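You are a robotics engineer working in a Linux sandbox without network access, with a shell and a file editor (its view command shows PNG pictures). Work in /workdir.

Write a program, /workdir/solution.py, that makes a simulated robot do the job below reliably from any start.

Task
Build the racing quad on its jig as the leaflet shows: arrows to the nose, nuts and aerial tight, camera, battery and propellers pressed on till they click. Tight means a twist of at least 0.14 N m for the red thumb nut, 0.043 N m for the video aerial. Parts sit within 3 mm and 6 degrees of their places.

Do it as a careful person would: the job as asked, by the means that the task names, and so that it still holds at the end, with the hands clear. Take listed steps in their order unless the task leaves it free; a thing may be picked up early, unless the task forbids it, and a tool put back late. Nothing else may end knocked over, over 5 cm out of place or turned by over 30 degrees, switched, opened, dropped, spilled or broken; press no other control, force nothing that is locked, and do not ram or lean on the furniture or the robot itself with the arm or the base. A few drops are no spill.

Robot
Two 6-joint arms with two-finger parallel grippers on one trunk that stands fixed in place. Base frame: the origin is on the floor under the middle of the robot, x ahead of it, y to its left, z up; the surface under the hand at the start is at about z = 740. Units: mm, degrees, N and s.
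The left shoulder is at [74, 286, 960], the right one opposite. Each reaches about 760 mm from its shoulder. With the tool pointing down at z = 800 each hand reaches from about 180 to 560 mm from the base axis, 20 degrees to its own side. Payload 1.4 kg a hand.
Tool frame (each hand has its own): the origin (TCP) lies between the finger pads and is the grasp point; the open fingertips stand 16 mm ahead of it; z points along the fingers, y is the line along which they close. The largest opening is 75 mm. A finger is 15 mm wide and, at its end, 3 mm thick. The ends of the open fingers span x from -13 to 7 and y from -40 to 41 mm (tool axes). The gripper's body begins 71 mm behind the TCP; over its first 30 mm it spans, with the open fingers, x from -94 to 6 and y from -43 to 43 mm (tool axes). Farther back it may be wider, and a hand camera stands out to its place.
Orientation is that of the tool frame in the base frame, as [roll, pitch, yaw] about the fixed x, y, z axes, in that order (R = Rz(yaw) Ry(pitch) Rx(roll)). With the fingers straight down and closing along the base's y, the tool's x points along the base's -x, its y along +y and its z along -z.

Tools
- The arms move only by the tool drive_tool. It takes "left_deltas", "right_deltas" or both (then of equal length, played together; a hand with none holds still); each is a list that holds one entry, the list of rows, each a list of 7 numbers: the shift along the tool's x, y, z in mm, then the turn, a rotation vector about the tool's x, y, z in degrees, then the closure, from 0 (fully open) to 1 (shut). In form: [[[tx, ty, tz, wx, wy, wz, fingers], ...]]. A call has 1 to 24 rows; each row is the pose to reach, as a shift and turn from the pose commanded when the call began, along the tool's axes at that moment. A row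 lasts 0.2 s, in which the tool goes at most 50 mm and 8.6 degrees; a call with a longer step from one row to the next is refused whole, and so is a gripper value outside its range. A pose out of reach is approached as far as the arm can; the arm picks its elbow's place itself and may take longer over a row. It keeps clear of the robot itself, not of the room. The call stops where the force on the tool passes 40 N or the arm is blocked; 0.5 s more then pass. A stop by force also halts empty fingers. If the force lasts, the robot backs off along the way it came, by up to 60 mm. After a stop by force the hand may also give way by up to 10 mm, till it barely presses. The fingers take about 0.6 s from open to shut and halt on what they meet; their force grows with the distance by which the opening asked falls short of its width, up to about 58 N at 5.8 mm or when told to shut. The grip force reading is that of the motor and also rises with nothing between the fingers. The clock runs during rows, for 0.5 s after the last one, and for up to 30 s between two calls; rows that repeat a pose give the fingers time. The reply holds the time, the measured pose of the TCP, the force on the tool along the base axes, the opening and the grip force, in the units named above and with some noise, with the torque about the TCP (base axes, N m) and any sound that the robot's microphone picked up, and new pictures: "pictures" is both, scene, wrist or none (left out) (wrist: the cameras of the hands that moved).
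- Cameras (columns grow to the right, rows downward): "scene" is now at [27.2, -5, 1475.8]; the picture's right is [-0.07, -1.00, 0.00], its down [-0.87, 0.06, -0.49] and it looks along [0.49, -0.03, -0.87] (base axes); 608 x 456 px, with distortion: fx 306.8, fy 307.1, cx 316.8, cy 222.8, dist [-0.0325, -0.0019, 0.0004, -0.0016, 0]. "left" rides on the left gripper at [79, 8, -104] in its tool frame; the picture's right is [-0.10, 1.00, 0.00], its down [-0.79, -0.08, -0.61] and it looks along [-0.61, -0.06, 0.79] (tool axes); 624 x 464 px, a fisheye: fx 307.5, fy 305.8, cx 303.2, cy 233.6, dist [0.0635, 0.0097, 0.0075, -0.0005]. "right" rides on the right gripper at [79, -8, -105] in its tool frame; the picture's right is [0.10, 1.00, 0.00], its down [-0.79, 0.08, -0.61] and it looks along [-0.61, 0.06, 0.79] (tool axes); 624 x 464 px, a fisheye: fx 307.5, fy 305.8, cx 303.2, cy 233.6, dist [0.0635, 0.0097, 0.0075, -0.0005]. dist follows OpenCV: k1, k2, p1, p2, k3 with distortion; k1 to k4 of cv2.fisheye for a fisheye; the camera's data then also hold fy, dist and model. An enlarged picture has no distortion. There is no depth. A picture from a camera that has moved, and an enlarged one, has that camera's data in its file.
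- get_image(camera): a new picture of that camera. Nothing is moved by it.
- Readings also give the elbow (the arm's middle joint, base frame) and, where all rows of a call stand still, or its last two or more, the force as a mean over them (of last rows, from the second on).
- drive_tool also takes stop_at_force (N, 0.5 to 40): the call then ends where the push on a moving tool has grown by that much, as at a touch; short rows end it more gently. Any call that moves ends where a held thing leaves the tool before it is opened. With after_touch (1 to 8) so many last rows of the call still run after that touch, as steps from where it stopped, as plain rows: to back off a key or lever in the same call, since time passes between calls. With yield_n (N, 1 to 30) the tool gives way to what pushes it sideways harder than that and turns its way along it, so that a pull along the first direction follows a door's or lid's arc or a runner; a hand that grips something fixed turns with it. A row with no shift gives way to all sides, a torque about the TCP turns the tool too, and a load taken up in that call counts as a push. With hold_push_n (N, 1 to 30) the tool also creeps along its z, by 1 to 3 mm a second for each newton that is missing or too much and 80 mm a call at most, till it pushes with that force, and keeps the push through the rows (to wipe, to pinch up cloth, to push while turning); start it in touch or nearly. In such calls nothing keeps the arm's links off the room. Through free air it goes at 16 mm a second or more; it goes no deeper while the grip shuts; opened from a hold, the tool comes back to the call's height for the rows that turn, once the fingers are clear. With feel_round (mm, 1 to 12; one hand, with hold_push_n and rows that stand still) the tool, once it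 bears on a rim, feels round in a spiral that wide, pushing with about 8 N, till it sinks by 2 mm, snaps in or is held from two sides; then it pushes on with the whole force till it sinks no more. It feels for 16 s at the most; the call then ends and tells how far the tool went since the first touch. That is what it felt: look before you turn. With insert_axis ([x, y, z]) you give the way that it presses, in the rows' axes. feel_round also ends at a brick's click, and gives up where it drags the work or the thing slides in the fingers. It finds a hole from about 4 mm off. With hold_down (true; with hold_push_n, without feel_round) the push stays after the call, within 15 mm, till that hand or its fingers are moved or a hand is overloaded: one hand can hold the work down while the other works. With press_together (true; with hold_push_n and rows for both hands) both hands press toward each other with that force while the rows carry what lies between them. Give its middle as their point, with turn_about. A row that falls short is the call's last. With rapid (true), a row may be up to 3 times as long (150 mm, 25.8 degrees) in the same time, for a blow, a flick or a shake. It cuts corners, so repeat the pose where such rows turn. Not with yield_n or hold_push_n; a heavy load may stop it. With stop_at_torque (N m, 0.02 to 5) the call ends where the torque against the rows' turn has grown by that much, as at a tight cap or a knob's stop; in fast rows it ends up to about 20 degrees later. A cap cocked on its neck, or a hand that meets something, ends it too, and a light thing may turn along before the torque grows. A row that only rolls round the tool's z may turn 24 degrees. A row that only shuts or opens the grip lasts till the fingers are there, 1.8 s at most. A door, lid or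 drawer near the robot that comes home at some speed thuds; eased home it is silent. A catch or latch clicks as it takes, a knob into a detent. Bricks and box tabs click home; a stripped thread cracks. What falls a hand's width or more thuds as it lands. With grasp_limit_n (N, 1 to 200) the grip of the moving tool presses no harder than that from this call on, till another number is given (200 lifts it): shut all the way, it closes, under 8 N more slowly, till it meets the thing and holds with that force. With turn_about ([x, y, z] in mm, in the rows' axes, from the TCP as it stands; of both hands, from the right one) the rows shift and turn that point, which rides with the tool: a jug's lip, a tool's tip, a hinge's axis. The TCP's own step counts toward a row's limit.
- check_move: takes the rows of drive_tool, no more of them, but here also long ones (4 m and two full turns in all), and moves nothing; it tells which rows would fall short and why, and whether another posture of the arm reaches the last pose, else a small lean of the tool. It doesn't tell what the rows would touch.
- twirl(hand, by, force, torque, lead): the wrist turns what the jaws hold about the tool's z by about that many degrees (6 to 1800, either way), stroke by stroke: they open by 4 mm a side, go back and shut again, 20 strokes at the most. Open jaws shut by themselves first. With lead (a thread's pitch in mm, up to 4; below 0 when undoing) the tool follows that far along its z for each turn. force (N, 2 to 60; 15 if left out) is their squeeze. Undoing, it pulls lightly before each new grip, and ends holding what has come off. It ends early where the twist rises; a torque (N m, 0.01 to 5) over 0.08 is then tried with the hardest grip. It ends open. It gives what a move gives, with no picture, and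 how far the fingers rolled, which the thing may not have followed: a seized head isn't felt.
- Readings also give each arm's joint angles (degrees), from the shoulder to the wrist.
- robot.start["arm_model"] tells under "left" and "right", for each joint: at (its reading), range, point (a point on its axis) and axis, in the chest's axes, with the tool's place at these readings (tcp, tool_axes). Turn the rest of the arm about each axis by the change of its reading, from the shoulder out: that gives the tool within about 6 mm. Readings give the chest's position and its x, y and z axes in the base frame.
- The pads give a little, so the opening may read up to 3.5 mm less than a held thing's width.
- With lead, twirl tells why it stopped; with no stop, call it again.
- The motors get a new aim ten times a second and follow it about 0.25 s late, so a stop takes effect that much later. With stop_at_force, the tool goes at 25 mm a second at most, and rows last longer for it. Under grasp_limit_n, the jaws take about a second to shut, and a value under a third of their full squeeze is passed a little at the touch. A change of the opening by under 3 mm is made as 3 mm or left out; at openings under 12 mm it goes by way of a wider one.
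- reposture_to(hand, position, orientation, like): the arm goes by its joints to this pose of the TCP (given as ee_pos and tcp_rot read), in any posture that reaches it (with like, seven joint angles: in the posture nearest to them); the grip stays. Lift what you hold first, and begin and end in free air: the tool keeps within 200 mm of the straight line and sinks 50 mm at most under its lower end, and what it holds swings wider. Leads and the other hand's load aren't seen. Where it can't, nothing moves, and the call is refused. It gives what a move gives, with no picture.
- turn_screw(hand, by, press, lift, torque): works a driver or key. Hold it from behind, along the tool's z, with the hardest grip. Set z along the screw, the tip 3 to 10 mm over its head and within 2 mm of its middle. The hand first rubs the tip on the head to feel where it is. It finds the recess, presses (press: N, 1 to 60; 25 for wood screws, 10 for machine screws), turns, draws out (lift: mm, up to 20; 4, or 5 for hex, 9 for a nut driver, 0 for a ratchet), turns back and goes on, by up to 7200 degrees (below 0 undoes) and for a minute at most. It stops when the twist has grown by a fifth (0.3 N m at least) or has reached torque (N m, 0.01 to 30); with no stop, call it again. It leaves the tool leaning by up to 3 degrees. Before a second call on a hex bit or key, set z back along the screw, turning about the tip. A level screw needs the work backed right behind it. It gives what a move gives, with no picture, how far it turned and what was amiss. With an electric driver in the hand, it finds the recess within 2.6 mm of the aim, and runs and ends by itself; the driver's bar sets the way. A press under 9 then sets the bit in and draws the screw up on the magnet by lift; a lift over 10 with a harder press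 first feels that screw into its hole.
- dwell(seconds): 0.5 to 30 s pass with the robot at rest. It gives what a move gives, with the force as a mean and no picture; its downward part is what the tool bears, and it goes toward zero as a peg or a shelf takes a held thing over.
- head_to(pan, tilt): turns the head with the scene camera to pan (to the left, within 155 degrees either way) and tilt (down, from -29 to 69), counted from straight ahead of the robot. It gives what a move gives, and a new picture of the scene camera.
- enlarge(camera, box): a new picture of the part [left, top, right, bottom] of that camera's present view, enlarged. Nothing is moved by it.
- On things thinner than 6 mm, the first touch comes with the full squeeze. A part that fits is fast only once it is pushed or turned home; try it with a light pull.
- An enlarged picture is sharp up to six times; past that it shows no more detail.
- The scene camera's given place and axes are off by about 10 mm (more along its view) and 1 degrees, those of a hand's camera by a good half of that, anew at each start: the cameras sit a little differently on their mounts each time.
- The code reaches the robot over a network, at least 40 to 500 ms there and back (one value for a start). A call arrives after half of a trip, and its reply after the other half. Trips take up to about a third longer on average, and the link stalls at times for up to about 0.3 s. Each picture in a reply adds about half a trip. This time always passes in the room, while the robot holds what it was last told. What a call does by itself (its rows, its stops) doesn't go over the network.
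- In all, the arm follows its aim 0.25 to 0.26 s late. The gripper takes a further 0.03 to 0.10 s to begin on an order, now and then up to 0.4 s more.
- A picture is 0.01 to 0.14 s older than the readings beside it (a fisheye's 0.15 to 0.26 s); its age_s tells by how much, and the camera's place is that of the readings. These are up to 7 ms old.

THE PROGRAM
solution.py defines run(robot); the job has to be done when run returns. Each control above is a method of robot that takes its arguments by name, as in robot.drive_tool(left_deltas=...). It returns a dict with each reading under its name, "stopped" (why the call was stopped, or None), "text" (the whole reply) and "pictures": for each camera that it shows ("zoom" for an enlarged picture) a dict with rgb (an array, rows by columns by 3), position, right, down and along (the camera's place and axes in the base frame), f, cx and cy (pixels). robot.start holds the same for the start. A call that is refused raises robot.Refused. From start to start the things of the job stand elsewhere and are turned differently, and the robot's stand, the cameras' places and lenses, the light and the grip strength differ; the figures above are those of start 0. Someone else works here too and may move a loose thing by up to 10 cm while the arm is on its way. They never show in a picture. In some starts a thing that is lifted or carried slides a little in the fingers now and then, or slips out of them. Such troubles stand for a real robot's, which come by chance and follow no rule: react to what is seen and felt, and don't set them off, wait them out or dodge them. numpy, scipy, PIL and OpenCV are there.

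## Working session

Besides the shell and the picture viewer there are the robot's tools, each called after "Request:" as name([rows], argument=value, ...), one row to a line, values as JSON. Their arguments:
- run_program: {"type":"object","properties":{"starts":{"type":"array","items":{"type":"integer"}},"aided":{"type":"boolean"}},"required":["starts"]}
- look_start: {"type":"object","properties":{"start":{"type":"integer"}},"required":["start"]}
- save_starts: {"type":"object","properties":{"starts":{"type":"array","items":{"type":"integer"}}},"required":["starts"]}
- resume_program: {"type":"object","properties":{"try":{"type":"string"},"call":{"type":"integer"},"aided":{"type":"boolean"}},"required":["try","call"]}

Start 0 reads:
time: 0.0
left_ee_pos: [267.5, 61.1, 999.5]
left_tcp_rot: [179.9, 0.5, -180.0]
left_wrist_force: [-0.7, -0.8, 0.0]
left_ft_torque: [-0.01, 0.01, 0.02]
left_opening: 75.0
left_grasp_force: 0.0
left_joint angles: [43.7, 16.5, 0.0, 81.1, 82.1, 90.4, 43.7]
left_elbow: [129.0, 234.0, 1213.0]
right_ee_pos: [344.5, -192.5, 964.8]
right_tcp_rot: [179.7, -0.1, 180.0]
right_wrist_force: [-0.2, -0.4, 0.2]
right_ft_torque: [0.0, -0.02, -0.01]
right_opening: 75.0
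right_grasp_force: 0.1
right_joint angles: [18.0, 16.2, 0.0, 89.5, 74.3, 89.7, 18.0]
right_elbow: [149.0, -271.1, 1213.9]
chest position: [-0.1, 0.0, 960.0]
chest axes: [[1.0, 0.0, 0.0], [0.0, 1.0, 0.0], [0.0, 0.0, 1.0]]
head pan, tilt: [-3.9, 60.6]
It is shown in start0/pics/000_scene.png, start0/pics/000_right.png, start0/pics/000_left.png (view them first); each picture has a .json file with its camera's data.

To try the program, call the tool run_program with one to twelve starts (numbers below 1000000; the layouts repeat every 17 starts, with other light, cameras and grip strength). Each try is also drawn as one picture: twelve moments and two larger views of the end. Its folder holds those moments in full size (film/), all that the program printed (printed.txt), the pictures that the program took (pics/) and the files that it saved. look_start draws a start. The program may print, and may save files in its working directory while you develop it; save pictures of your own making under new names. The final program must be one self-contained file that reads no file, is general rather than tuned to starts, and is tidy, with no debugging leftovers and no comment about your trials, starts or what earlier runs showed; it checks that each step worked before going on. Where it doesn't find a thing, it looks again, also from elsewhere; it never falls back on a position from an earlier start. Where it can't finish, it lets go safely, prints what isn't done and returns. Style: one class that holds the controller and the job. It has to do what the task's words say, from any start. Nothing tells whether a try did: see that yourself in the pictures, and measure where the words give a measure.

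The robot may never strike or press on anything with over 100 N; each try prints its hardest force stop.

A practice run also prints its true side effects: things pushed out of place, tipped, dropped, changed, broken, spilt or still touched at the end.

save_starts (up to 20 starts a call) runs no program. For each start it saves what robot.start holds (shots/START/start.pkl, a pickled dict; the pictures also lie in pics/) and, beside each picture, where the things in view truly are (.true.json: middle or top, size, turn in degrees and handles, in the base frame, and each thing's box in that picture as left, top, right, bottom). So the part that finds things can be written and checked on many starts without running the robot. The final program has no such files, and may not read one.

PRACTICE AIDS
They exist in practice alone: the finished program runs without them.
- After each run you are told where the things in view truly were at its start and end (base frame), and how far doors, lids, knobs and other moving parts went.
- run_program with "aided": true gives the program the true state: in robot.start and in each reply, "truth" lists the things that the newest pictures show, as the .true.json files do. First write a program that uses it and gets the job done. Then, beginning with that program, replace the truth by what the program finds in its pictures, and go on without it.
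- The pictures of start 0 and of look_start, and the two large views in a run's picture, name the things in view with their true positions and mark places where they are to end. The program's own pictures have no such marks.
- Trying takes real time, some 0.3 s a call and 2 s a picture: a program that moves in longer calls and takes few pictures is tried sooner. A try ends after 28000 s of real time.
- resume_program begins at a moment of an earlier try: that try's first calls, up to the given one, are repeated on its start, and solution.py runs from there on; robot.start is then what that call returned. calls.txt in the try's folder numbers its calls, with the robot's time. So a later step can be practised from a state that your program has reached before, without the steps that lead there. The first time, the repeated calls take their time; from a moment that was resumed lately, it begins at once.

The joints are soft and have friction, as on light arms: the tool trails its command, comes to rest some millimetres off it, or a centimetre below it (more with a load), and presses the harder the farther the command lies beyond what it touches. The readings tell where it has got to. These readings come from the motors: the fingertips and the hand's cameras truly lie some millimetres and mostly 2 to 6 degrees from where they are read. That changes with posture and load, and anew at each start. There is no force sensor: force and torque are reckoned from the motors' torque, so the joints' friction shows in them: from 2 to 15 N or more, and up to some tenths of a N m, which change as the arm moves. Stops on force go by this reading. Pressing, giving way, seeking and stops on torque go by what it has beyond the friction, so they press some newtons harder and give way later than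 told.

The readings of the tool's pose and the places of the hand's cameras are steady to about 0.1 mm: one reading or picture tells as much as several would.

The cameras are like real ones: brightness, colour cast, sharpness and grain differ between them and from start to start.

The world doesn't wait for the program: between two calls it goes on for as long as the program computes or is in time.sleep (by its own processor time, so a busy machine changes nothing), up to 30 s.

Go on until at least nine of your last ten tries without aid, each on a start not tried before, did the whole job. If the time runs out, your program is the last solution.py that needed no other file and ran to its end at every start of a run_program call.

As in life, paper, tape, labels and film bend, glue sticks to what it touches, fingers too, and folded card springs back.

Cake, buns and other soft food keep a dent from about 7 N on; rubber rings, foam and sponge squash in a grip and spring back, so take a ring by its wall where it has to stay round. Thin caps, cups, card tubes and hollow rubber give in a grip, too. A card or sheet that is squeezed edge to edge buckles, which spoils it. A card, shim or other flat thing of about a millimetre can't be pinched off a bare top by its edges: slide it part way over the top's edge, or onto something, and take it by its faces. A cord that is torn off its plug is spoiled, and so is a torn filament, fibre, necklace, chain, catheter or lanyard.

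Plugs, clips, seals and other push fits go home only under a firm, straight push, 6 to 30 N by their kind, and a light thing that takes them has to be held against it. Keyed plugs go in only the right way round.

```bash
cd /workdir; ls -laR . | head -50; nproc; free -g; python3 -V; cat start0/pics/*.json
```

```text
.:
total 16
drwxr-xr-x  4 agent agent 4096 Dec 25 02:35 .
drwxr-xr-x 22 root  root  4096 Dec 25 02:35 ..
drwxr-xr-x  2 agent agent 4096 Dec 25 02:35 pics
drwxr-xr-x  3 agent agent 4096 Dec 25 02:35 start0

./pics:
total 8
drwxr-xr-x 2 agent agent 4096 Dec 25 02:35 .
drwxr-xr-x 4 agent agent 4096 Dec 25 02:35 ..

./start0:
total 12
drwxr-xr-x 3 agent agent 4096 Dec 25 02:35 .
drwxr-xr-x 4 agent agent 4096 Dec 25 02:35 ..
drwxr-xr-x 2 agent agent 4096 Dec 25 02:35 pics

./start0/pics:
total 1312
drwxr-xr-x 2 agent agent   4096 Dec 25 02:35 .
drwxr-xr-x 3 agent agent   4096 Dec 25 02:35 ..
-rw-r--r-- 1 agent agent    270 Jan  1  1970 000_left.json
-rw-r--r-- 1 agent agent 415196 Jan  1  1970 000_left.png
-rw-r--r-- 1 agent agent    270 Jan  1  1970 000_right.json
-rw-r--r-- 1 agent agent 450995 Jan  1  1970 000_right.png
-rw-r--r-- 1 agent agent    275 Jan  1  1970 000_scene.json
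-rw-r--r-- 1 agent agent 447612 Jan  1  1970 000_scene.png
2
               total        used        free      shared  buff/cache   available
Mem:               3           0           3           0           0           3
Swap:              0           0           0
Python 3.13.15
{"position": [187.5, 68.7, 1103.1], "right": [0.0972, 0.9953, 0.0014], "down": [0.7817, -0.0772, 0.6188], "along": [0.616, -0.059, -0.7856], "f": 307.5, "cx": 303.2, "cy": 233.6, "fy": 305.8, "dist": [0.0635, 0.0097, 0.0075, -0.0005], "model": "fisheye", "age_s": 0.226}{"position": [264.8, -200.9, 1070.3], "right": [-0.0979, 0.9952, 0.0043], "down": [0.7881, 0.075, 0.611], "along": [0.6077, 0.0632, -0.7916], "f": 307.5, "cx": 303.2, "cy": 233.6, "fy": 305.8, "dist": [0.0635, 0.0097, 0.0075, -0.0005], "model": "fisheye", "age_s": 0.23}{"position": [27.2, -5.0, 1475.8], "right": [-0.0683, -0.9977, 0.0], "down": [-0.8688, 0.0594, -0.4916], "along": [0.4905, -0.0336, -0.8708], "f": 306.8, "cx": 316.8, "cy": 222.8, "fy": 307.1, "dist": [-0.0325, -0.0019, 0.0004, -0.0016, 0], "model": "radial", "age_s": 0.081}
```

View /workdir/start0/pics/000_scene.png

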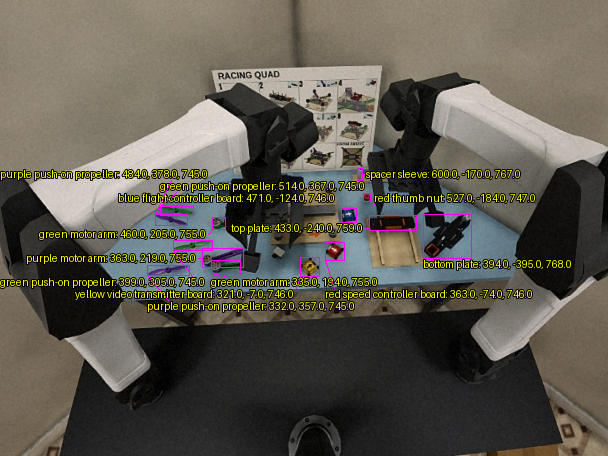

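View /workdir/start0/pics/000_right.png

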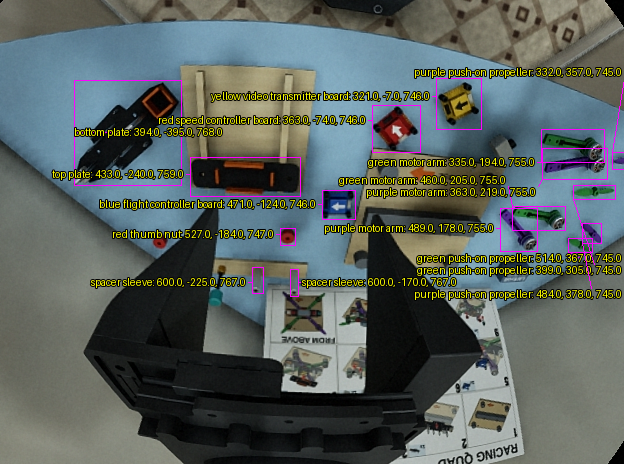

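View /workdir/start0/pics/000_left.png

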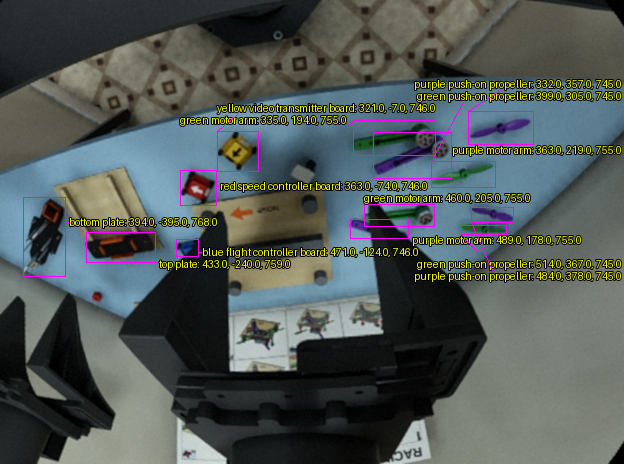

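Request:
save_starts(starts=[0,1,2,3,4,5,6,7,8,9,10,11,12,13,14,15,16])

```text
shots/0: start.pkl, pics/000_scene.true.json, pics/000_right.true.json, pics/000_left.true.json
shots/1: start.pkl, pics/000_scene.true.json, pics/000_right.true.json, pics/000_left.true.json
shots/2: start.pkl, pics/000_scene.true.json, pics/000_right.true.json, pics/000_left.true.json
shots/3: start.pkl, pics/000_scene.true.json, pics/000_right.true.json, pics/000_left.true.json
shots/4: start.pkl, pics/000_scene.true.json, pics/000_right.true.json, pics/000_left.true.json
shots/5: start.pkl, pics/000_scene.true.json, pics/000_right.true.json, pics/000_left.true.json
shots/6: start.pkl, pics/000_scene.true.json, pics/000_right.true.json, pics/000_left.true.json
shots/7: start.pkl, pics/000_scene.true.json, pics/000_right.true.json, pics/000_left.true.json
shots/8: start.pkl, pics/000_scene.true.json, pics/000_right.true.json, pics/000_left.true.json
shots/9: start.pkl, pics/000_scene.true.json, pics/000_right.true.json, pics/000_left.true.json
shots/10: start.pkl, pics/000_scene.true.json, pics/000_right.true.json, pics/000_left.true.json
shots/11: start.pkl, pics/000_scene.true.json, pics/000_right.true.json, pics/000_left.true.json
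shots/12: start.pkl, pics/000_scene.true.json, pics/000_right.true.json, pics/000_left.true.json
shots/13: start.pkl, pics/000_scene.true.json, pics/000_right.true.json, pics/000_left.true.json
shots/14: start.pkl, pics/000_scene.true.json, pics/000_right.true.json, pics/000_left.true.json
shots/15: start.pkl, pics/000_scene.true.json, pics/000_right.true.json, pics/000_left.true.json
shots/16: start.pkl, pics/000_scene.true.json, pics/000_right.true.json, pics/000_left.true.json
```

Request:
look_start(start=1)

```text
time: 0.0
left_ee_pos: [319.5, 103.6, 966.4]
left_tcp_rot: [-178.8, 1.1, 179.9]
left_wrist_force: [0.7, 0.6, -0.4]
left_ft_torque: [0.0, 0.01, 0.01]
left_opening: 74.9
left_grasp_force: 0.2
left_joint angles: [32.7, 18.3, 0.0, 86.2, 74.0, 89.6, 32.6]
left_elbow: [147.1, 244.0, 1211.0]
right_ee_pos: [261.5, -466.6, 963.0]
right_tcp_rot: [-178.9, 0.0, 179.7]
right_wrist_force: [-0.3, 0.6, 0.1]
right_ft_torque: [-0.04, 0.03, -0.01]
right_opening: 74.9
right_grasp_force: 0.0
right_joint angles: [-33.6, 5.0, 0.0, 103.3, 71.2, 91.0, -33.3]
right_elbow: [96.0, -323.8, 1223.1]
chest position: [-0.2, -0.1, 960.0]
chest axes: [[1.0, 0.0002, 0.0], [-0.0002, 1.0, 0.0], [0.0, 0.0, 1.0]]
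head pan, tilt: [6.8, 50.4]
pictures: runs/002_start1/pics/000_scene.png, runs/002_start1/pics/000_right.png, runs/002_start1/pics/000_left.png
```

```bash
cd /workdir; cat shots/0/pics/000_scene.true.json | head -150; python3 -c "
import pickle
s=pickle.load(open('shots/0/start.pkl','rb'))
for k,v in s.items():
    if k=='pictures':
        for c,p in v.items(): print(c,{a:(b if a!='rgb' else b.shape) for a,b in p.items()})
    else: print(k,repr(v))
"; pip list 2>/dev/null
```

```text
{"time_s": 0.0, "things": [{"name": "bottom plate", "centre": [394.0, -395.0, 768.0], "size": [179.0, 62.0, 57.0], "yaw": 127.0, "tilt": 0, "foot_top_z": [740.0, 796.0], "box": [423, 214, 471, 258]}, {"name": "green motor arm", "centre": [335.0, 194.0, 755.0], "size": [104.0, 28.0, 30.0], "yaw": 94.0, "tilt": 0, "foot_top_z": [740.0, 770.0], "box": [211, 260, 240, 273]}, {"name": "green motor arm", "centre": [460.0, 205.0, 755.0], "size": [104.0, 28.0, 30.0], "yaw": 88.0, "tilt": 0, "foot_top_z": [740.0, 770.0], "box": [212, 217, 225, 229]}, {"name": "purple motor arm", "centre": [363.0, 219.0, 755.0], "size": [104.0, 28.0, 30.0], "yaw": 109.0, "tilt": 0, "foot_top_z": [740.0, 770.0], "box": [202, 248, 243, 267]}, {"name": "purple motor arm", "centre": [489.0, 178.0, 755.0], "size": [104.0, 28.0, 30.0], "yaw": 59.0, "tilt": 0, "foot_top_z": [740.0, 770.0]}, {"name": "red speed controller board", "centre": [363.0, -74.0, 746.0], "size": [38.0, 38.0, 12.0], "yaw": -130.0, "tilt": 0, "foot_top_z": [740.0, 752.0], "box": [325, 242, 344, 260]}, {"name": "blue flight controller board", "centre": [471.0, -124.0, 746.0], "size": [38.0, 38.0, 12.0], "yaw": -85.0, "tilt": 0, "foot_top_z": [740.0, 752.0], "box": [341, 208, 356, 222]}, {"name": "yellow video transmitter board", "centre": [321.0, -7.0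, 746.0], "size": [38.0, 38.0, 12.0], "yaw": -53.0, "tilt": 0, "foot_top_z": [740.0, 752.0], "box": [300, 257, 319, 276]}, {"name": "top plate", "centre": [433.0, -240.0, 759.0], "size": [126.0, 38.0, 11.0], "yaw": -90.0, "tilt": 0, "foot_top_z": [754.0, 765.0], "box": [369, 215, 416, 230]}, {"name": "spacer sleeve", "centre": [600.0, -170.0, 767.0], "size": [12.0, 12.0, 42.0], "yaw": -90.0, "tilt": 0, "foot_top_z": [746.0, 788.0], "box": [357, 168, 362, 180]}, {"name": "spacer sleeve", "centre": [600.0, -225.0, 767.0], "size": [12.0, 12.0, 42.0], "yaw": -90.0, "tilt": 0, "foot_top_z": [746.0, 788.0]}, {"name": "green push-on propeller", "centre": [514.0, 367.0, 745.0], "size": [102.0, 14.0, 10.0], "yaw": -105.0, "tilt": 0, "foot_top_z": [740.0, 750.0], "box": [160, 206, 193, 215]}, {"name": "green push-on propeller", "centre": [399.0, 305.0, 745.0], "size": [102.0, 14.0, 10.0], "yaw": -80.0, "tilt": 0, "foot_top_z": [740.0, 750.0], "box": [173, 240, 212, 250]}, {"name": "purple push-on propeller", "centre": [484.0, 378.0, 745.0], "size": [102.0, 14.0, 10.0], "yaw": -112.0, "tilt": 0, "foot_top_z": [740.0, 750.0], "box": [155, 214, 187, 225]}, {"name": "purple push-on propeller", "centre": [332.0, 357.0, 745.0], "size": [102.0, 14.0, 10.0], "yaw": -80.0, "tilt": 0, "foot_top_z": [740.0, 750.0], "box": [147, 265, 189, 275]}, {"name": "red thumb nut", "centre": [527.0, -184.0, 747.0], "size": [20.0, 20.0, 14.0], "yaw": -13.0, "tilt": 0, "foot_top_z": [740.0, 754.0], "box": [363, 193, 370, 201]}]}stopped None
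text 'time: 0.0\nleft_ee_pos: [267.5, 61.1, 999.5]\nleft_tcp_rot: [179.9, 0.5, -180.0]\nleft_wrist_force: [-0.7, -0.8, 0.0]\nleft_ft_torque: [-0.01, 0.01, 0.02]\nleft_opening: 75.0\nleft_grasp_force: 0.0\nleft_joint angles: [43.7, 16.5, 0.0, 81.1, 82.1, 90.4, 43.7]\nleft_elbow: [129.0, 234.0, 1213.0]\nright_ee_pos: [344.5, -192.5, 964.8]\nright_tcp_rot: [179.7, -0.1, 180.0]\nright_wrist_force: [-0.2, -0.4, 0.2]\nright_ft_torque: [0.0, -0.02, -0.01]\nright_opening: 75.0\nright_grasp_force: 0.1\nright_joint angles: [18.0, 16.2, 0.0, 89.5, 74.3, 89.7, 18.0]\nright_elbow: [149.0, -271.1, 1213.9]\nchest position: [-0.1, 0.0, 960.0]\nchest axes: [[1.0, 0.0, 0.0], [0.0, 1.0, 0.0], [0.0, 0.0, 1.0]]\nhead pan, tilt: [-3.9, 60.6]'
time 0.0
left_ee_pos [267.5, 61.1, 999.5]
left_tcp_rot [179.9, 0.5, -180.0]
left_wrist_force [-0.7, -0.8, 0.0]
left_ft_torque [-0.01, 0.01, 0.02]
left_opening 75.0
left_grasp_force 0.0
left_joint angles [43.7, 16.5, 0.0, 81.1, 82.1, 90.4, 43.7]
left_elbow [129.0, 234.0, 1213.0]
right_ee_pos [344.5, -192.5, 964.8]
right_tcp_rot [179.7, -0.1, 180.0]
right_wrist_force [-0.2, -0.4, 0.2]
right_ft_torque [0.0, -0.02, -0.01]
right_opening 75.0
right_grasp_force 0.1
right_joint angles [18.0, 16.2, 0.0, 89.5, 74.3, 89.7, 18.0]
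right_elbow [149.0, -271.1, 1213.9]
chest position [-0.1, 0.0, 960.0]
chest axes [[1.0, 0.0, 0.0], [0.0, 1.0, 0.0], [0.0, 0.0, 1.0]]
head pan, tilt [-3.9, 60.6]
scene {'position': array([  27.2,   -5. , 1475.8]), 'right': array([-0.0683, -0.9977,  0.    ]), 'down': array([-0.8688,  0.0594, -0.4916]), 'along': array([ 0.4905, -0.0336, -0.8708]), 'f': 306.8, 'cx': 316.8, 'cy': 222.8, 'fy': 307.1, 'dist': array([-0.0325, -0.0019,  0.0004, -0.0016,  0.    ]), 'model': 'radial', 'age_s': 0.081, 'rgb': (456, 608, 3)}
right {'position': array([ 264.8, -200.9, 1070.3]), 'right': array([-0.0979,  0.9952,  0.0043]), 'down': array([0.7881, 0.075 , 0.611 ]), 'along': array([ 0.6077,  0.0632, -0.7916]), 'f': 307.5, 'cx': 303.2, 'cy': 233.6, 'fy': 305.8, 'dist': array([ 0.0635,  0.0097,  0.0075, -0.0005]), 'model': 'fisheye', 'age_s': 0.23, 'rgb': (464, 624, 3)}
left {'position': array([ 187.5,   68.7, 1103.1]), 'right': array([0.0972, 0.9953, 0.0014]), 'down': array([ 0.7817, -0.0772,  0.6188]), 'along': array([ 0.616 , -0.059 , -0.7856]), 'f': 307.5, 'cx': 303.2, 'cy': 233.6, 'fy': 305.8, 'dist': array([ 0.0635,  0.0097,  0.0075, -0.0005]), 'model': 'fisheye', 'age_s': 0.226, 'rgb': (464, 624, 3)}
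arm_model {'left': {'at': [43.71, 16.49, 0.0, 81.12, 82.1, 90.4, 43.68], 'range': [[-148.0, 173.0], [-88.0, 118.0], [0.0, 0.0], [2.0, 175.0], [-88.0, 88.0], [2.0, 178.0], [-118.0, 118.0]], 'point': [[60.0, 300.0, -40.9], [74.4, 286.2, 0.0], [74.4, 286.2, 0.0], [128.6, 234.4, 253.1], [309.9, 61.1, 280.2], [338.7, 33.5, 206.4], [310.5, 60.9, 170.9]], 'axis': [[0.0, 0.0, -1.0], [0.691, 0.7228, 0.0], [0.0, 0.0, 0.0], [0.691, 0.7228, 0.0], [0.691, 0.7228, 0.0], [0.7228, -0.691, 0.0051], [-0.0085, -0.0016, 1.0]], 'slides': [False, False, False, False, False, False, False], 'tcp': [267.6, 61.1, 39.5], 'tool_axes': [[-1.0, 0.0006, -0.0085], [0.0006, 1.0, 0.0016], [0.0085, 0.0016, -1.0]]}, 'right': {'at': [17.97, 16.18, 0.0, 89.54, 74.29, 89.7, 18.0], 'range': [[-148.0, 173.0], [-88.0, 118.0], [0.0, 0.0], [2.0, 175.0], [-88.0, 88.0], [2.0, 178.0], [-118.0, 118.0]], 'point': [[60.0, -300.0, -40.9], [79.0, -293.8, 0.0], [79.0, -293.8, 0.0], [149.0, -271.1, 253.5], [388.8, -193.4, 245.0], [426.3, -181.2, 171.0], [388.7, -193.2, 135.7]], 'axis': [[0.0, 0.0, 1.0], [-0.3085, 0.9512, 0.0], [0.0, 0.0, 0.0], [-0.3085, 0.9512, 0.0], [-0.3085, 0.9512, 0.0], [-0.9512, -0.3085, 0.0001], [-0.0017, 0.0049, -1.0]], 'slides': [False, False, False, False, False, False, False], 'tcp': [344.5, -192.5, 4.7], 'tool_axes': [[-1.0, 0.0006, 0.0017], [0.0006, 1.0, 0.0049], [-0.0017, 0.0049, -1.0]]}}
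```

View /workdir/runs/002_start1/pics/000_scene.png

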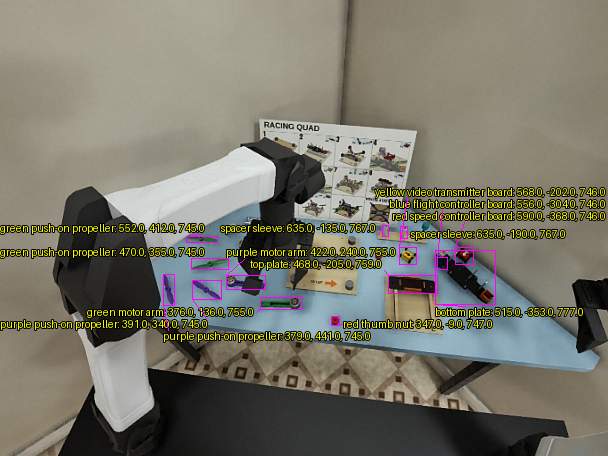

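```bash
cd /workdir; cat > solution.py <<'EOF'
import numpy as np, pickle, json
from scipy.spatial.transform import Rotation as Rot
from PIL import Image
def RR(rpy): return Rot.from_euler('xyz',rpy,degrees=True).as_matrix()
def run(robot):
    s=robot.start
    print(dir(robot))
    print(s.keys())
    cmd={h:(np.array(s[h+'_ee_pos']),RR(s[h+'_tcp_rot'])) for h in ('left','right')}
    def rows(h,p,R,g=0):
        p0,R0=cmd[h]
        d=R0.T@(np.array(p)-p0); w=Rot.from_matrix(R0.T@R).as_rotvec(degrees=True)
        n=int(max(np.linalg.norm(d)/45,np.linalg.norm(w)/8))+1
        n=max(n,16)
        cmd[h]=(np.array(p,float),R)
        return [[list(map(float,[*(d*i/n),*(w*i/n),g])) for i in range(1,n+1)]]
    D=RR([180,0,180])
    r=robot.drive_tool(left_deltas=rows('left',[200,520,1000],D),right_deltas=rows('right',[200,-520,1000],D),pictures='both')
    print(r['text']); print(r.keys())
    r=robot.head_to(pan=0,tilt=52)
    print(r['text'])
    print(json.dumps(r.get('truth'),default=str))
    for b in ([200,90,410,230],[215,100,315,175],[305,100,405,175],[215,150,315,225],[305,150,405,225]):
        r=robot.enlarge(camera='scene',box=b)
        print(r['text'],r['pictures']['zoom']['rgb'].shape,{a:b for a,b in r['pictures']['zoom'].items() if a!='rgb'})
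    for b in ([130,210,280,320],[250,210,400,320],[350,200,500,310]):
        r=robot.enlarge(camera='scene',box=b)
EOF
```

```text
(no output)
```

Request:
run_program(starts=[0], aided=true)

```text
start 0: the program ran to its end; ended at 6 s after 10 calls; force stops 0; side effects: none; picture: runs/003_start0/film.png
truly, at the start (base frame, mm): bottom plate middle [394.0, -395.0, 768.0], turned 127.0 degrees; green motor arm middle [335.0, 194.0, 755.0], turned 94.0 degrees; green motor arm middle [460.0, 205.0, 755.0], turned 88.0 degrees; purple motor arm middle [363.0, 219.0, 755.0], turned 109.0 degrees; purple motor arm middle [489.0, 178.0, 755.0], turned 59.0 degrees; red speed controller board middle [363.0, -74.0, 746.0], turned -130.0 degrees; blue flight controller board middle [471.0, -124.0, 746.0], turned -85.0 degrees; yellow video transmitter board middle [321.0, -7.0, 746.0], turned -53.0 degrees; top plate middle [433.0, -240.0, 759.0], turned -90.0 degrees; spacer sleeve middle [600.0, -170.0, 767.0], turned -90.0 degrees; spacer sleeve middle [600.0, -225.0, 767.0], turned -90.0 degrees; green push-on propeller middle [514.0, 367.0, 745.0], turned -105.0 degrees; green push-on propeller middle [399.0, 305.0, 745.0], turned -80.0 degrees; purple push-on propeller middle [484.0, 378.0, 745.0], turned -112.0 degrees; purple push-on propeller middle [332.0, 357.0, 745.0], turned -80.0 degrees; red thumb nut middle [527.0, -184.0, 747.0], turned -13.0 degrees
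truly, at the end (base frame, mm): bottom plate middle [394.0, -395.0, 768.0], turned 127.0 degrees; green motor arm middle [335.0, 194.0, 755.0], turned 94.0 degrees; green motor arm middle [460.0, 205.0, 755.0], turned 88.0 degrees; purple motor arm middle [363.0, 219.0, 755.0], turned 109.0 degrees; purple motor arm middle [489.0, 178.0, 755.0], turned 59.0 degrees; red speed controller board middle [363.0, -74.0, 746.0], turned -130.0 degrees; blue flight controller board middle [471.0, -124.0, 746.0], turned -85.0 degrees; yellow video transmitter board middle [321.0, -7.0, 746.0], turned -53.0 degrees; top plate middle [433.0, -240.0, 759.0], turned -90.0 degrees; spacer sleeve middle [600.0, -170.0, 767.0], turned -90.0 degrees; spacer sleeve middle [600.0, -225.0, 767.0], turned -90.0 degrees; green push-on propeller middle [514.0, 367.0, 745.0], turned -105.0 degrees; green push-on propeller middle [399.0, 305.0, 745.0], turned -80.0 degrees; purple push-on propeller middle [484.0, 378.0, 745.0], turned -112.0 degrees; purple push-on propeller middle [332.0, 357.0, 745.0], turned -80.0 degrees; red thumb nut middle [527.0, -184.0, 747.0], turned -13.0 degrees
.0], "yaw": -90.0, "tilt": 0, "foot_top_z": [746.0, 788.0]}, {"name": "spacer sleeve", "centre": [600.0, -225.0, 767.0], "size": [12.0, 12.0, 42.0], "yaw": -90.0, "tilt": 0, "foot_top_z": [746.0, 788.0]}, {"name": "green push-on propeller", "centre": [514.0, 367.0, 745.0], "size": [102.0, 14.0, 10.0], "yaw": -105.0, "tilt": 0, "foot_top_z": [740.0, 750.0]}, {"name": "green push-on propeller", "centre": [399.0, 305.0, 745.0], "size": [102.0, 14.0, 10.0], "yaw": -80.0, "tilt": 0, "foot_top_z": [740.0, 750.0]}, {"name": "purple push-on propeller", "centre": [484.0, 378.0, 745.0], "size": [102.0, 14.0, 10.0],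 "yaw": -112.0, "tilt": 0, "foot_top_z": [740.0, 750.0]}, {"name": "purple push-on propeller", "centre": [332.0, 357.0, 745.0], "size": [102.0, 14.0, 10.0], "yaw": -80.0, "tilt": 0, "foot_top_z": [740.0, 750.0]}, {"name": "red thumb nut", "centre": [527.0, -184.0, 747.0], "size": [20.0, 20.0, 14.0], "yaw": -13.0, "tilt": 0, "foot_top_z": [740.0, 754.0]}]
2.86 times; it has an f, cx and cy of its own (454, 608, 3) {'position': array([3.8400e+01, 1.0000e-01, 1.4876e+03]), 'right': array([ 0.0014, -1.    ,  0.    ]), 'down': array([-0.7882, -0.0011, -0.6154]), 'along': array([ 0.6154,  0.0009, -0.7882]), 'f': 878.9, 'cx': 337.4, 'cy': 408.9, 'age_s': 0.077}
5.99 times; it has an f, cx and cy of its own (454, 608, 3) {'position': array([3.8400e+01, 1.0000e-01, 1.4876e+03]), 'right': array([ 0.0014, -1.    ,  0.    ]), 'down': array([-0.7882, -0.0011, -0.6155]), 'along': array([ 0.6155,  0.0009, -0.7882]), 'f': 1836.6, 'cx': 615.9, 'cy': 740.6, 'age_s': 0.097}
5.97 times; it has an f, cx and cy of its own (454, 608, 3) {'position': array([3.8400e+01, 1.0000e-01, 1.4876e+03]), 'right': array([ 0.0014, -1.    ,  0.    ]), 'down': array([-0.7882, -0.0011, -0.6155]), 'along': array([ 0.6155,  0.0009, -0.7882]), 'f': 1832.3, 'cx': 72.9, 'cy': 740.0, 'age_s': 0.083}
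6.03 times; it has an f, cx and cy of its own (454, 608, 3) {'position': array([3.8400e+01, 1.0000e-01, 1.4876e+03]), 'right': array([ 0.0014, -1.    ,  0.    ]), 'down': array([-0.7882, -0.0011, -0.6155]), 'along': array([ 0.6155,  0.0009, -0.7882]), 'f': 1849.7, 'cx': 617.3, 'cy': 440.9, 'age_s': 0.08}
6.03 times; it has an f, cx and cy of its own (454, 608, 3) {'position': array([3.8400e+01, 1.0000e-01, 1.4876e+03]), 'right': array([ 0.0014, -1.    ,  0.    ]), 'down': array([-0.7882, -0.0011, -0.6155]), 'along': array([ 0.6155,  0.0009, -0.7882]), 'f': 1849.7, 'cx': 71.8, 'cy': 440.9, 'age_s': 0.066}
```

```bash
cd /workdir; ls -R runs/003_start0; cut -c1-1500 runs/003_start0/printed.txt | head -60; cat runs/003_start0/calls.txt | cut -c1-300
```

```text
runs/003_start0:
calls.txt
film
film.png
pics
printed.txt
solution.py

runs/003_start0/film:
00_0s.png
01_0s.png
02_4s.png
03_4s.png
04_4s.png
05_4s.png
06_5s.png
07_5s.png
08_5s.png
09_5s.png
10_6s.png
11_6s.png

runs/003_start0/pics:
000_left.json
000_left.png
000_right.json
000_right.png
000_scene.json
000_scene.png
001_left.json
001_left.png
001_right.json
001_right.png
001_scene.json
001_scene.png
002_scene.json
002_scene.png
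003_zoom.json
003_zoom.png
004_zoom.json
004_zoom.png
005_zoom.json
005_zoom.png
006_zoom.json
006_zoom.png
007_zoom.json
007_zoom.png
008_zoom.json
008_zoom.png
009_zoom.json
009_zoom.png
010_zoom.json
010_zoom.png
['Refused', '__class__', '__delattr__', '__dict__', '__dir__', '__doc__', '__eq__', '__firstlineno__', '__format__', '__ge__', '__getattr__', '__getattribute__', '__getstate__', '__gt__', '__hash__', '__init__', '__init_subclass__', '__le__', '__lt__', '__module__', '__ne__', '__new__', '__reduce__', '__reduce_ex__', '__repr__', '__setattr__', '__sizeof__', '__static_attributes__', '__str__', '__subclasshook__', '__weakref__', '_answer', '_n', 'start']
dict_keys(['stopped', 'text', 'time', 'left_ee_pos', 'left_tcp_rot', 'left_wrist_force', 'left_ft_torque', 'left_opening', 'left_grasp_force', 'left_joint angles', 'left_elbow', 'right_ee_pos', 'right_tcp_rot', 'right_wrist_force', 'right_ft_torque', 'right_opening', 'right_grasp_force', 'right_joint angles', 'right_elbow', 'chest position', 'chest axes', 'head pan, tilt', 'truth', 'pictures', 'arm_model'])
time: 3.8
left_ee_pos: [200.0, 521.2, 1001.1]
left_tcp_rot: [179.3, -0.6, -179.9]
left_wrist_force: [-1.5, -2.0, -1.1]
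left_ft_torque: [0.02, 0.03, 0.06]
left_opening: 75.0
left_grasp_force: 0.1
left_joint angles: [-49.8, 3.4, 0.0, 96.4, 80.1, 90.9, -49.7]
left_elbow: [83.0, 326.9, 1224.0]
right_ee_pos: [198.2, -521.0, 1000.1]
right_tcp_rot: [-179.2, -0.2, 179.8]
right_wrist_force: [-0.2, 1.2, -1.8]
right_ft_torque: [-0.06, 0.0, -0.03]
right_opening: 75.0
right_grasp_force: 0.1
right_joint angles: [-50.2, 2.8, 0.0, 97.2, 79.6, 90.7, -50.0]
right_elbow: [81.1, -324.9, 1223.9]
left joints allow a turn about the tool's z of: [60.0, -180.0]
right joints allow a turn about the tool's z of: [180.0, -60.0]
chest position: [-0.1, 0.0, 960.0]
chest axes: [[1.0, 0.0, 0.0], [0.0, 1.0, 0.0], [0.0, 0.0, 1.0]]
head pan, tilt: [-3.9, 60.6]
dict_keys(['stopped', 'text', 'time', 'left_ee_pos', 'left_tcp_rot', 'left_wrist_force', 'left_ft_torque', 'left_opening', 'left_grasp_force', 'left_joint angles', 'left_elbow', 'right_ee_pos', 'right_tcp_rot', 'right_wrist_force', 'right_ft_torque', 'right_opening', 'right_grasp_force', 'right_joint angles', 'right_elbow', "left joints allow a turn about the tool's z of", "right joints allow a turn about the tool's z of", 'chest position', 'chest axes', 'head pan, tilt', 'truth', 'pictures'])
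time: 5.1
left_ee_pos: [200.2, 521.3, 1001.1]
left_tcp_rot: [179.2, -0.5, -179.9]
left_wrist_force: [-0.3, -0.6, -0.5]
left_ft_torque: [0.04, 0.0, 0.0]
left_opening: 75.0
left_grasp_force: 0.0
left_joint angles: [-49.7, 3.3, 0.0, 96.4, 80.0, 90.9, -49.6]
left_elbow: [83.0, 326.9, 1224.0]
right_ee_pos: [198.2, -520.8, 1000.2]
right_tcp_rot: [-179.2, -0.2, 179.8]
right_wrist_force: [-1.3, 0.5, -0.4]
right_ft_torque: [0.0, 0.03, -0.02]
right_opening: 75.0
right_grasp_force: 0.0
right_joint angles: [-50.1, 2.8, 0.0, 97.2, 79.6, 90.7, -49.9]
right_elbow: [81.1, -324.9, 1223.9]
chest position: [-0.1, 0.0, 960.0]
chest axes: [[1.0, 0.0, 0.0], [0.0, 1.0, 0.0], [0.0, 0.0, 1.0]]
head pan, tilt: [0.1, 52.0]
[{"name": "bottom plate", "centre": [394.0, -395.0, 768.0], "size": [179.0, 62.0, 57.0], "yaw": 127.0, "tilt": 0, "foot_top_z": [740.0, 796.0]}, {"name": "green motor arm", "centre": [335.0, 194.0, 755.0], "size": [104.0, 28.0, 30.0], "yaw": 94.0, "tilt": 0, "foot_top_z": [740.0, 770.0]}, {"name": "green motor arm", "centre": [460.0, 205.0, 755.0], "size": [104.0, 28.0, 30.0], "yaw": 88.0, "tilt": 0, "foot_top_z": [740.0, 770.0]}, {"name": "purple motor arm", "centre": [363.0, 219.0, 755.0], "size": [104.0, 28.0, 30.0], "yaw": 109.0, "tilt": 0, "foot_top_z": [740.0, 770.0]}, {"name": "purple motor arm", "centre": [489.0, 178.0, 755.0], "size": [104.0, 28.0, 30.0], "yaw": 59.0, "tilt": 0, "foot_top_z": [740.0, 770.0]}, {"name": "red speed controller board", "centre": [363.0, -74.0, 746.0], "size": [38.0, 38.0, 12.0], "yaw": -130.0, "tilt": 0, "foot_top_z": [740.0, 752.0]}, {"name": "blue flight controller board", "centre": [471.0, -124.0, 746.0], "size": [38.0, 38.0, 12.0], "yaw": -85.0, "tilt": 0, "foot_top_z": [740.0, 752.0]}, {"name": "yellow video transmitter board", "centre":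 [321.0, -7.0, 746.0], "size": [38.0, 38.0, 12.0], "yaw": -53.0, "tilt": 0, "foot_top_z": [740.0, 752.0]}, {"name": "top plate", "centre": [433.0, -240.0, 759.0], "size": [126.0, 38.0, 11.0], "yaw": -90.0, "tilt": 0, "foot_top_z": [754.0, 765.0]}, {"name": "spacer sleeve", "centre": [600.0, -170.0, 767.0], "size": [12.0, 12.0, 42.0], "yaw": -90.0, "tilt": 0, "foot_top_z": [746.0, 788.0]}, {"name": "sp
2.86 times; it has an f, cx and cy of its own (454, 608, 3) {'position': array([3.8400e+01, 1.0000e-01, 1.4876e+03]), 'right': array([ 0.0014, -1.    ,  0.    ]), 'down': array([-0.7882, -0.0011, -0.6154]), 'along': array([ 0.6154,  0.0009, -0.7882]), 'f': 878.9, 'cx': 337.4, 'cy': 408.9, 'age_s': 0.077}
5.99 times; it has an f, cx and cy of its own (454, 608, 3) {'position': array([3.8400e+01, 1.0000e-01, 1.4876e+03]), 'right': array([ 0.0014, -1.    ,  0.    ]), 'down': array([-0.7882, -0.0011, -0.6155]), 'along': array([ 0.6155,  0.0009, -0.7882]), 'f': 1836.6, 'cx': 615.9, 'cy': 740.6, 'age_s': 0.097}
5.97 times; it has an f, cx and cy of its own (454, 608, 3) {'position': array([3.8400e+01, 1.0000e-01, 1.4876e+03]), 'right': array([ 0.0014, -1.    ,  0.    ]), 'down': array([-0.7882, -0.0011, -0.6155]), 'along': array([ 0.6155,  0.0009, -0.7882]), 'f': 1832.3, 'cx': 72.9, 'cy': 740.0, 'age_s': 0.083}
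6.03 times; it has an f, cx and cy of its own (454, 608, 3) {'position': array([3.8400e+01, 1.0000e-01, 1.4876e+03]), 'right': array([ 0.0014, -1.    ,  0.    ]), 'down': array([-0.7882, -0.0011, -0.6155]), 'along': array([ 0.6155,  0.0009, -0.7882]), 'f': 1849.7, 'cx': 617.3, 'cy': 440.9, 'age_s': 0.08}
6.03 times; it has an f, cx and cy of its own (454, 608, 3) {'position': array([3.8400e+01, 1.0000e-01, 1.4876e+03]), 'right': array([ 0.0014, -1.    ,  0.    ]), 'down': array([-0.7882, -0.0011, -0.6155]), 'along': array([ 0.6155,  0.0009, -0.7882]), 'f': 1849.7, 'cx': 71.8, 'cy': 440.9, 'age_s': 0.066}
1 3.8 s drive_tool
2 5.1 s head_to
3 5.2 s enlarge
4 5.3 s enlarge
5 5.5 s enlarge
6 5.6 s enlarge
7 5.7 s enlarge
8 5.8 s enlarge
9 6.0 s enlarge
10 6.2 s enlarge
```

View /workdir/runs/003_start0/film.png

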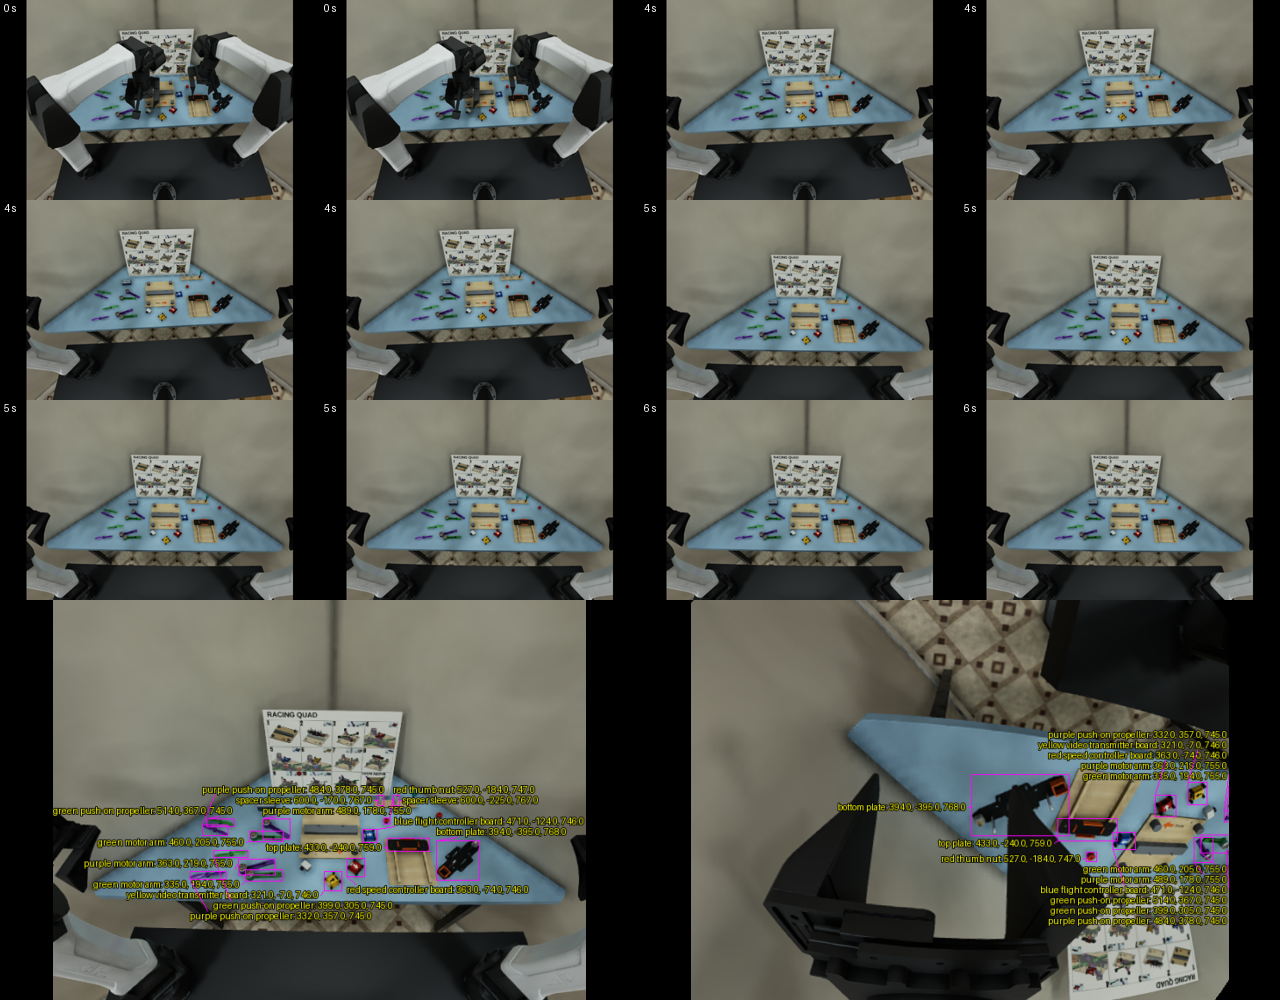

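View /workdir/runs/003_start0/pics/003_zoom.png

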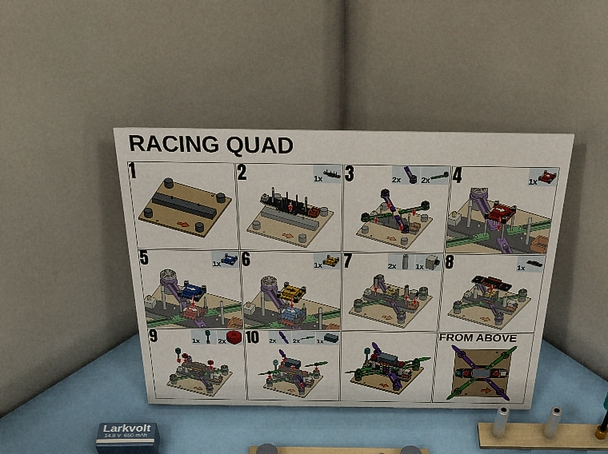

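```bash
cd /workdir; cat > mont.py <<'EOF'
import sys
from PIL import Image
def mont(out,files,cols=2,scale=1.0):
    ims=[Image.open(f).convert('RGB') for f in files]
    ims=[i.resize((int(i.width*scale),int(i.height*scale)),Image.LANCZOS) for i in ims]
    w=max(i.width for i in ims);h=max(i.height for i in ims)
    rows=(len(ims)+cols-1)//cols
    M=Image.new('RGB',(w*cols,h*rows))
    for k,i in enumerate(ims): M.paste(i,((k%cols)*w,(k//cols)*h))
    M.save(out)
if __name__=='__main__':
    mont(sys.argv[1],sys.argv[4:],int(sys.argv[2]),float(sys.argv[3]))
EOF
mkdir -p v; P=runs/003_start0/pics; python3 mont.py v/a.png 2 1.3 $P/004_zoom.png $P/005_zoom.png $P/006_zoom.png $P/007_zoom.png;  python3 mont.py v/b.png 2 1.3 $P/008_zoom.png $P/009_zoom.png $P/010_zoom.png $P/002_scene.png
```

```text
(no output)
```

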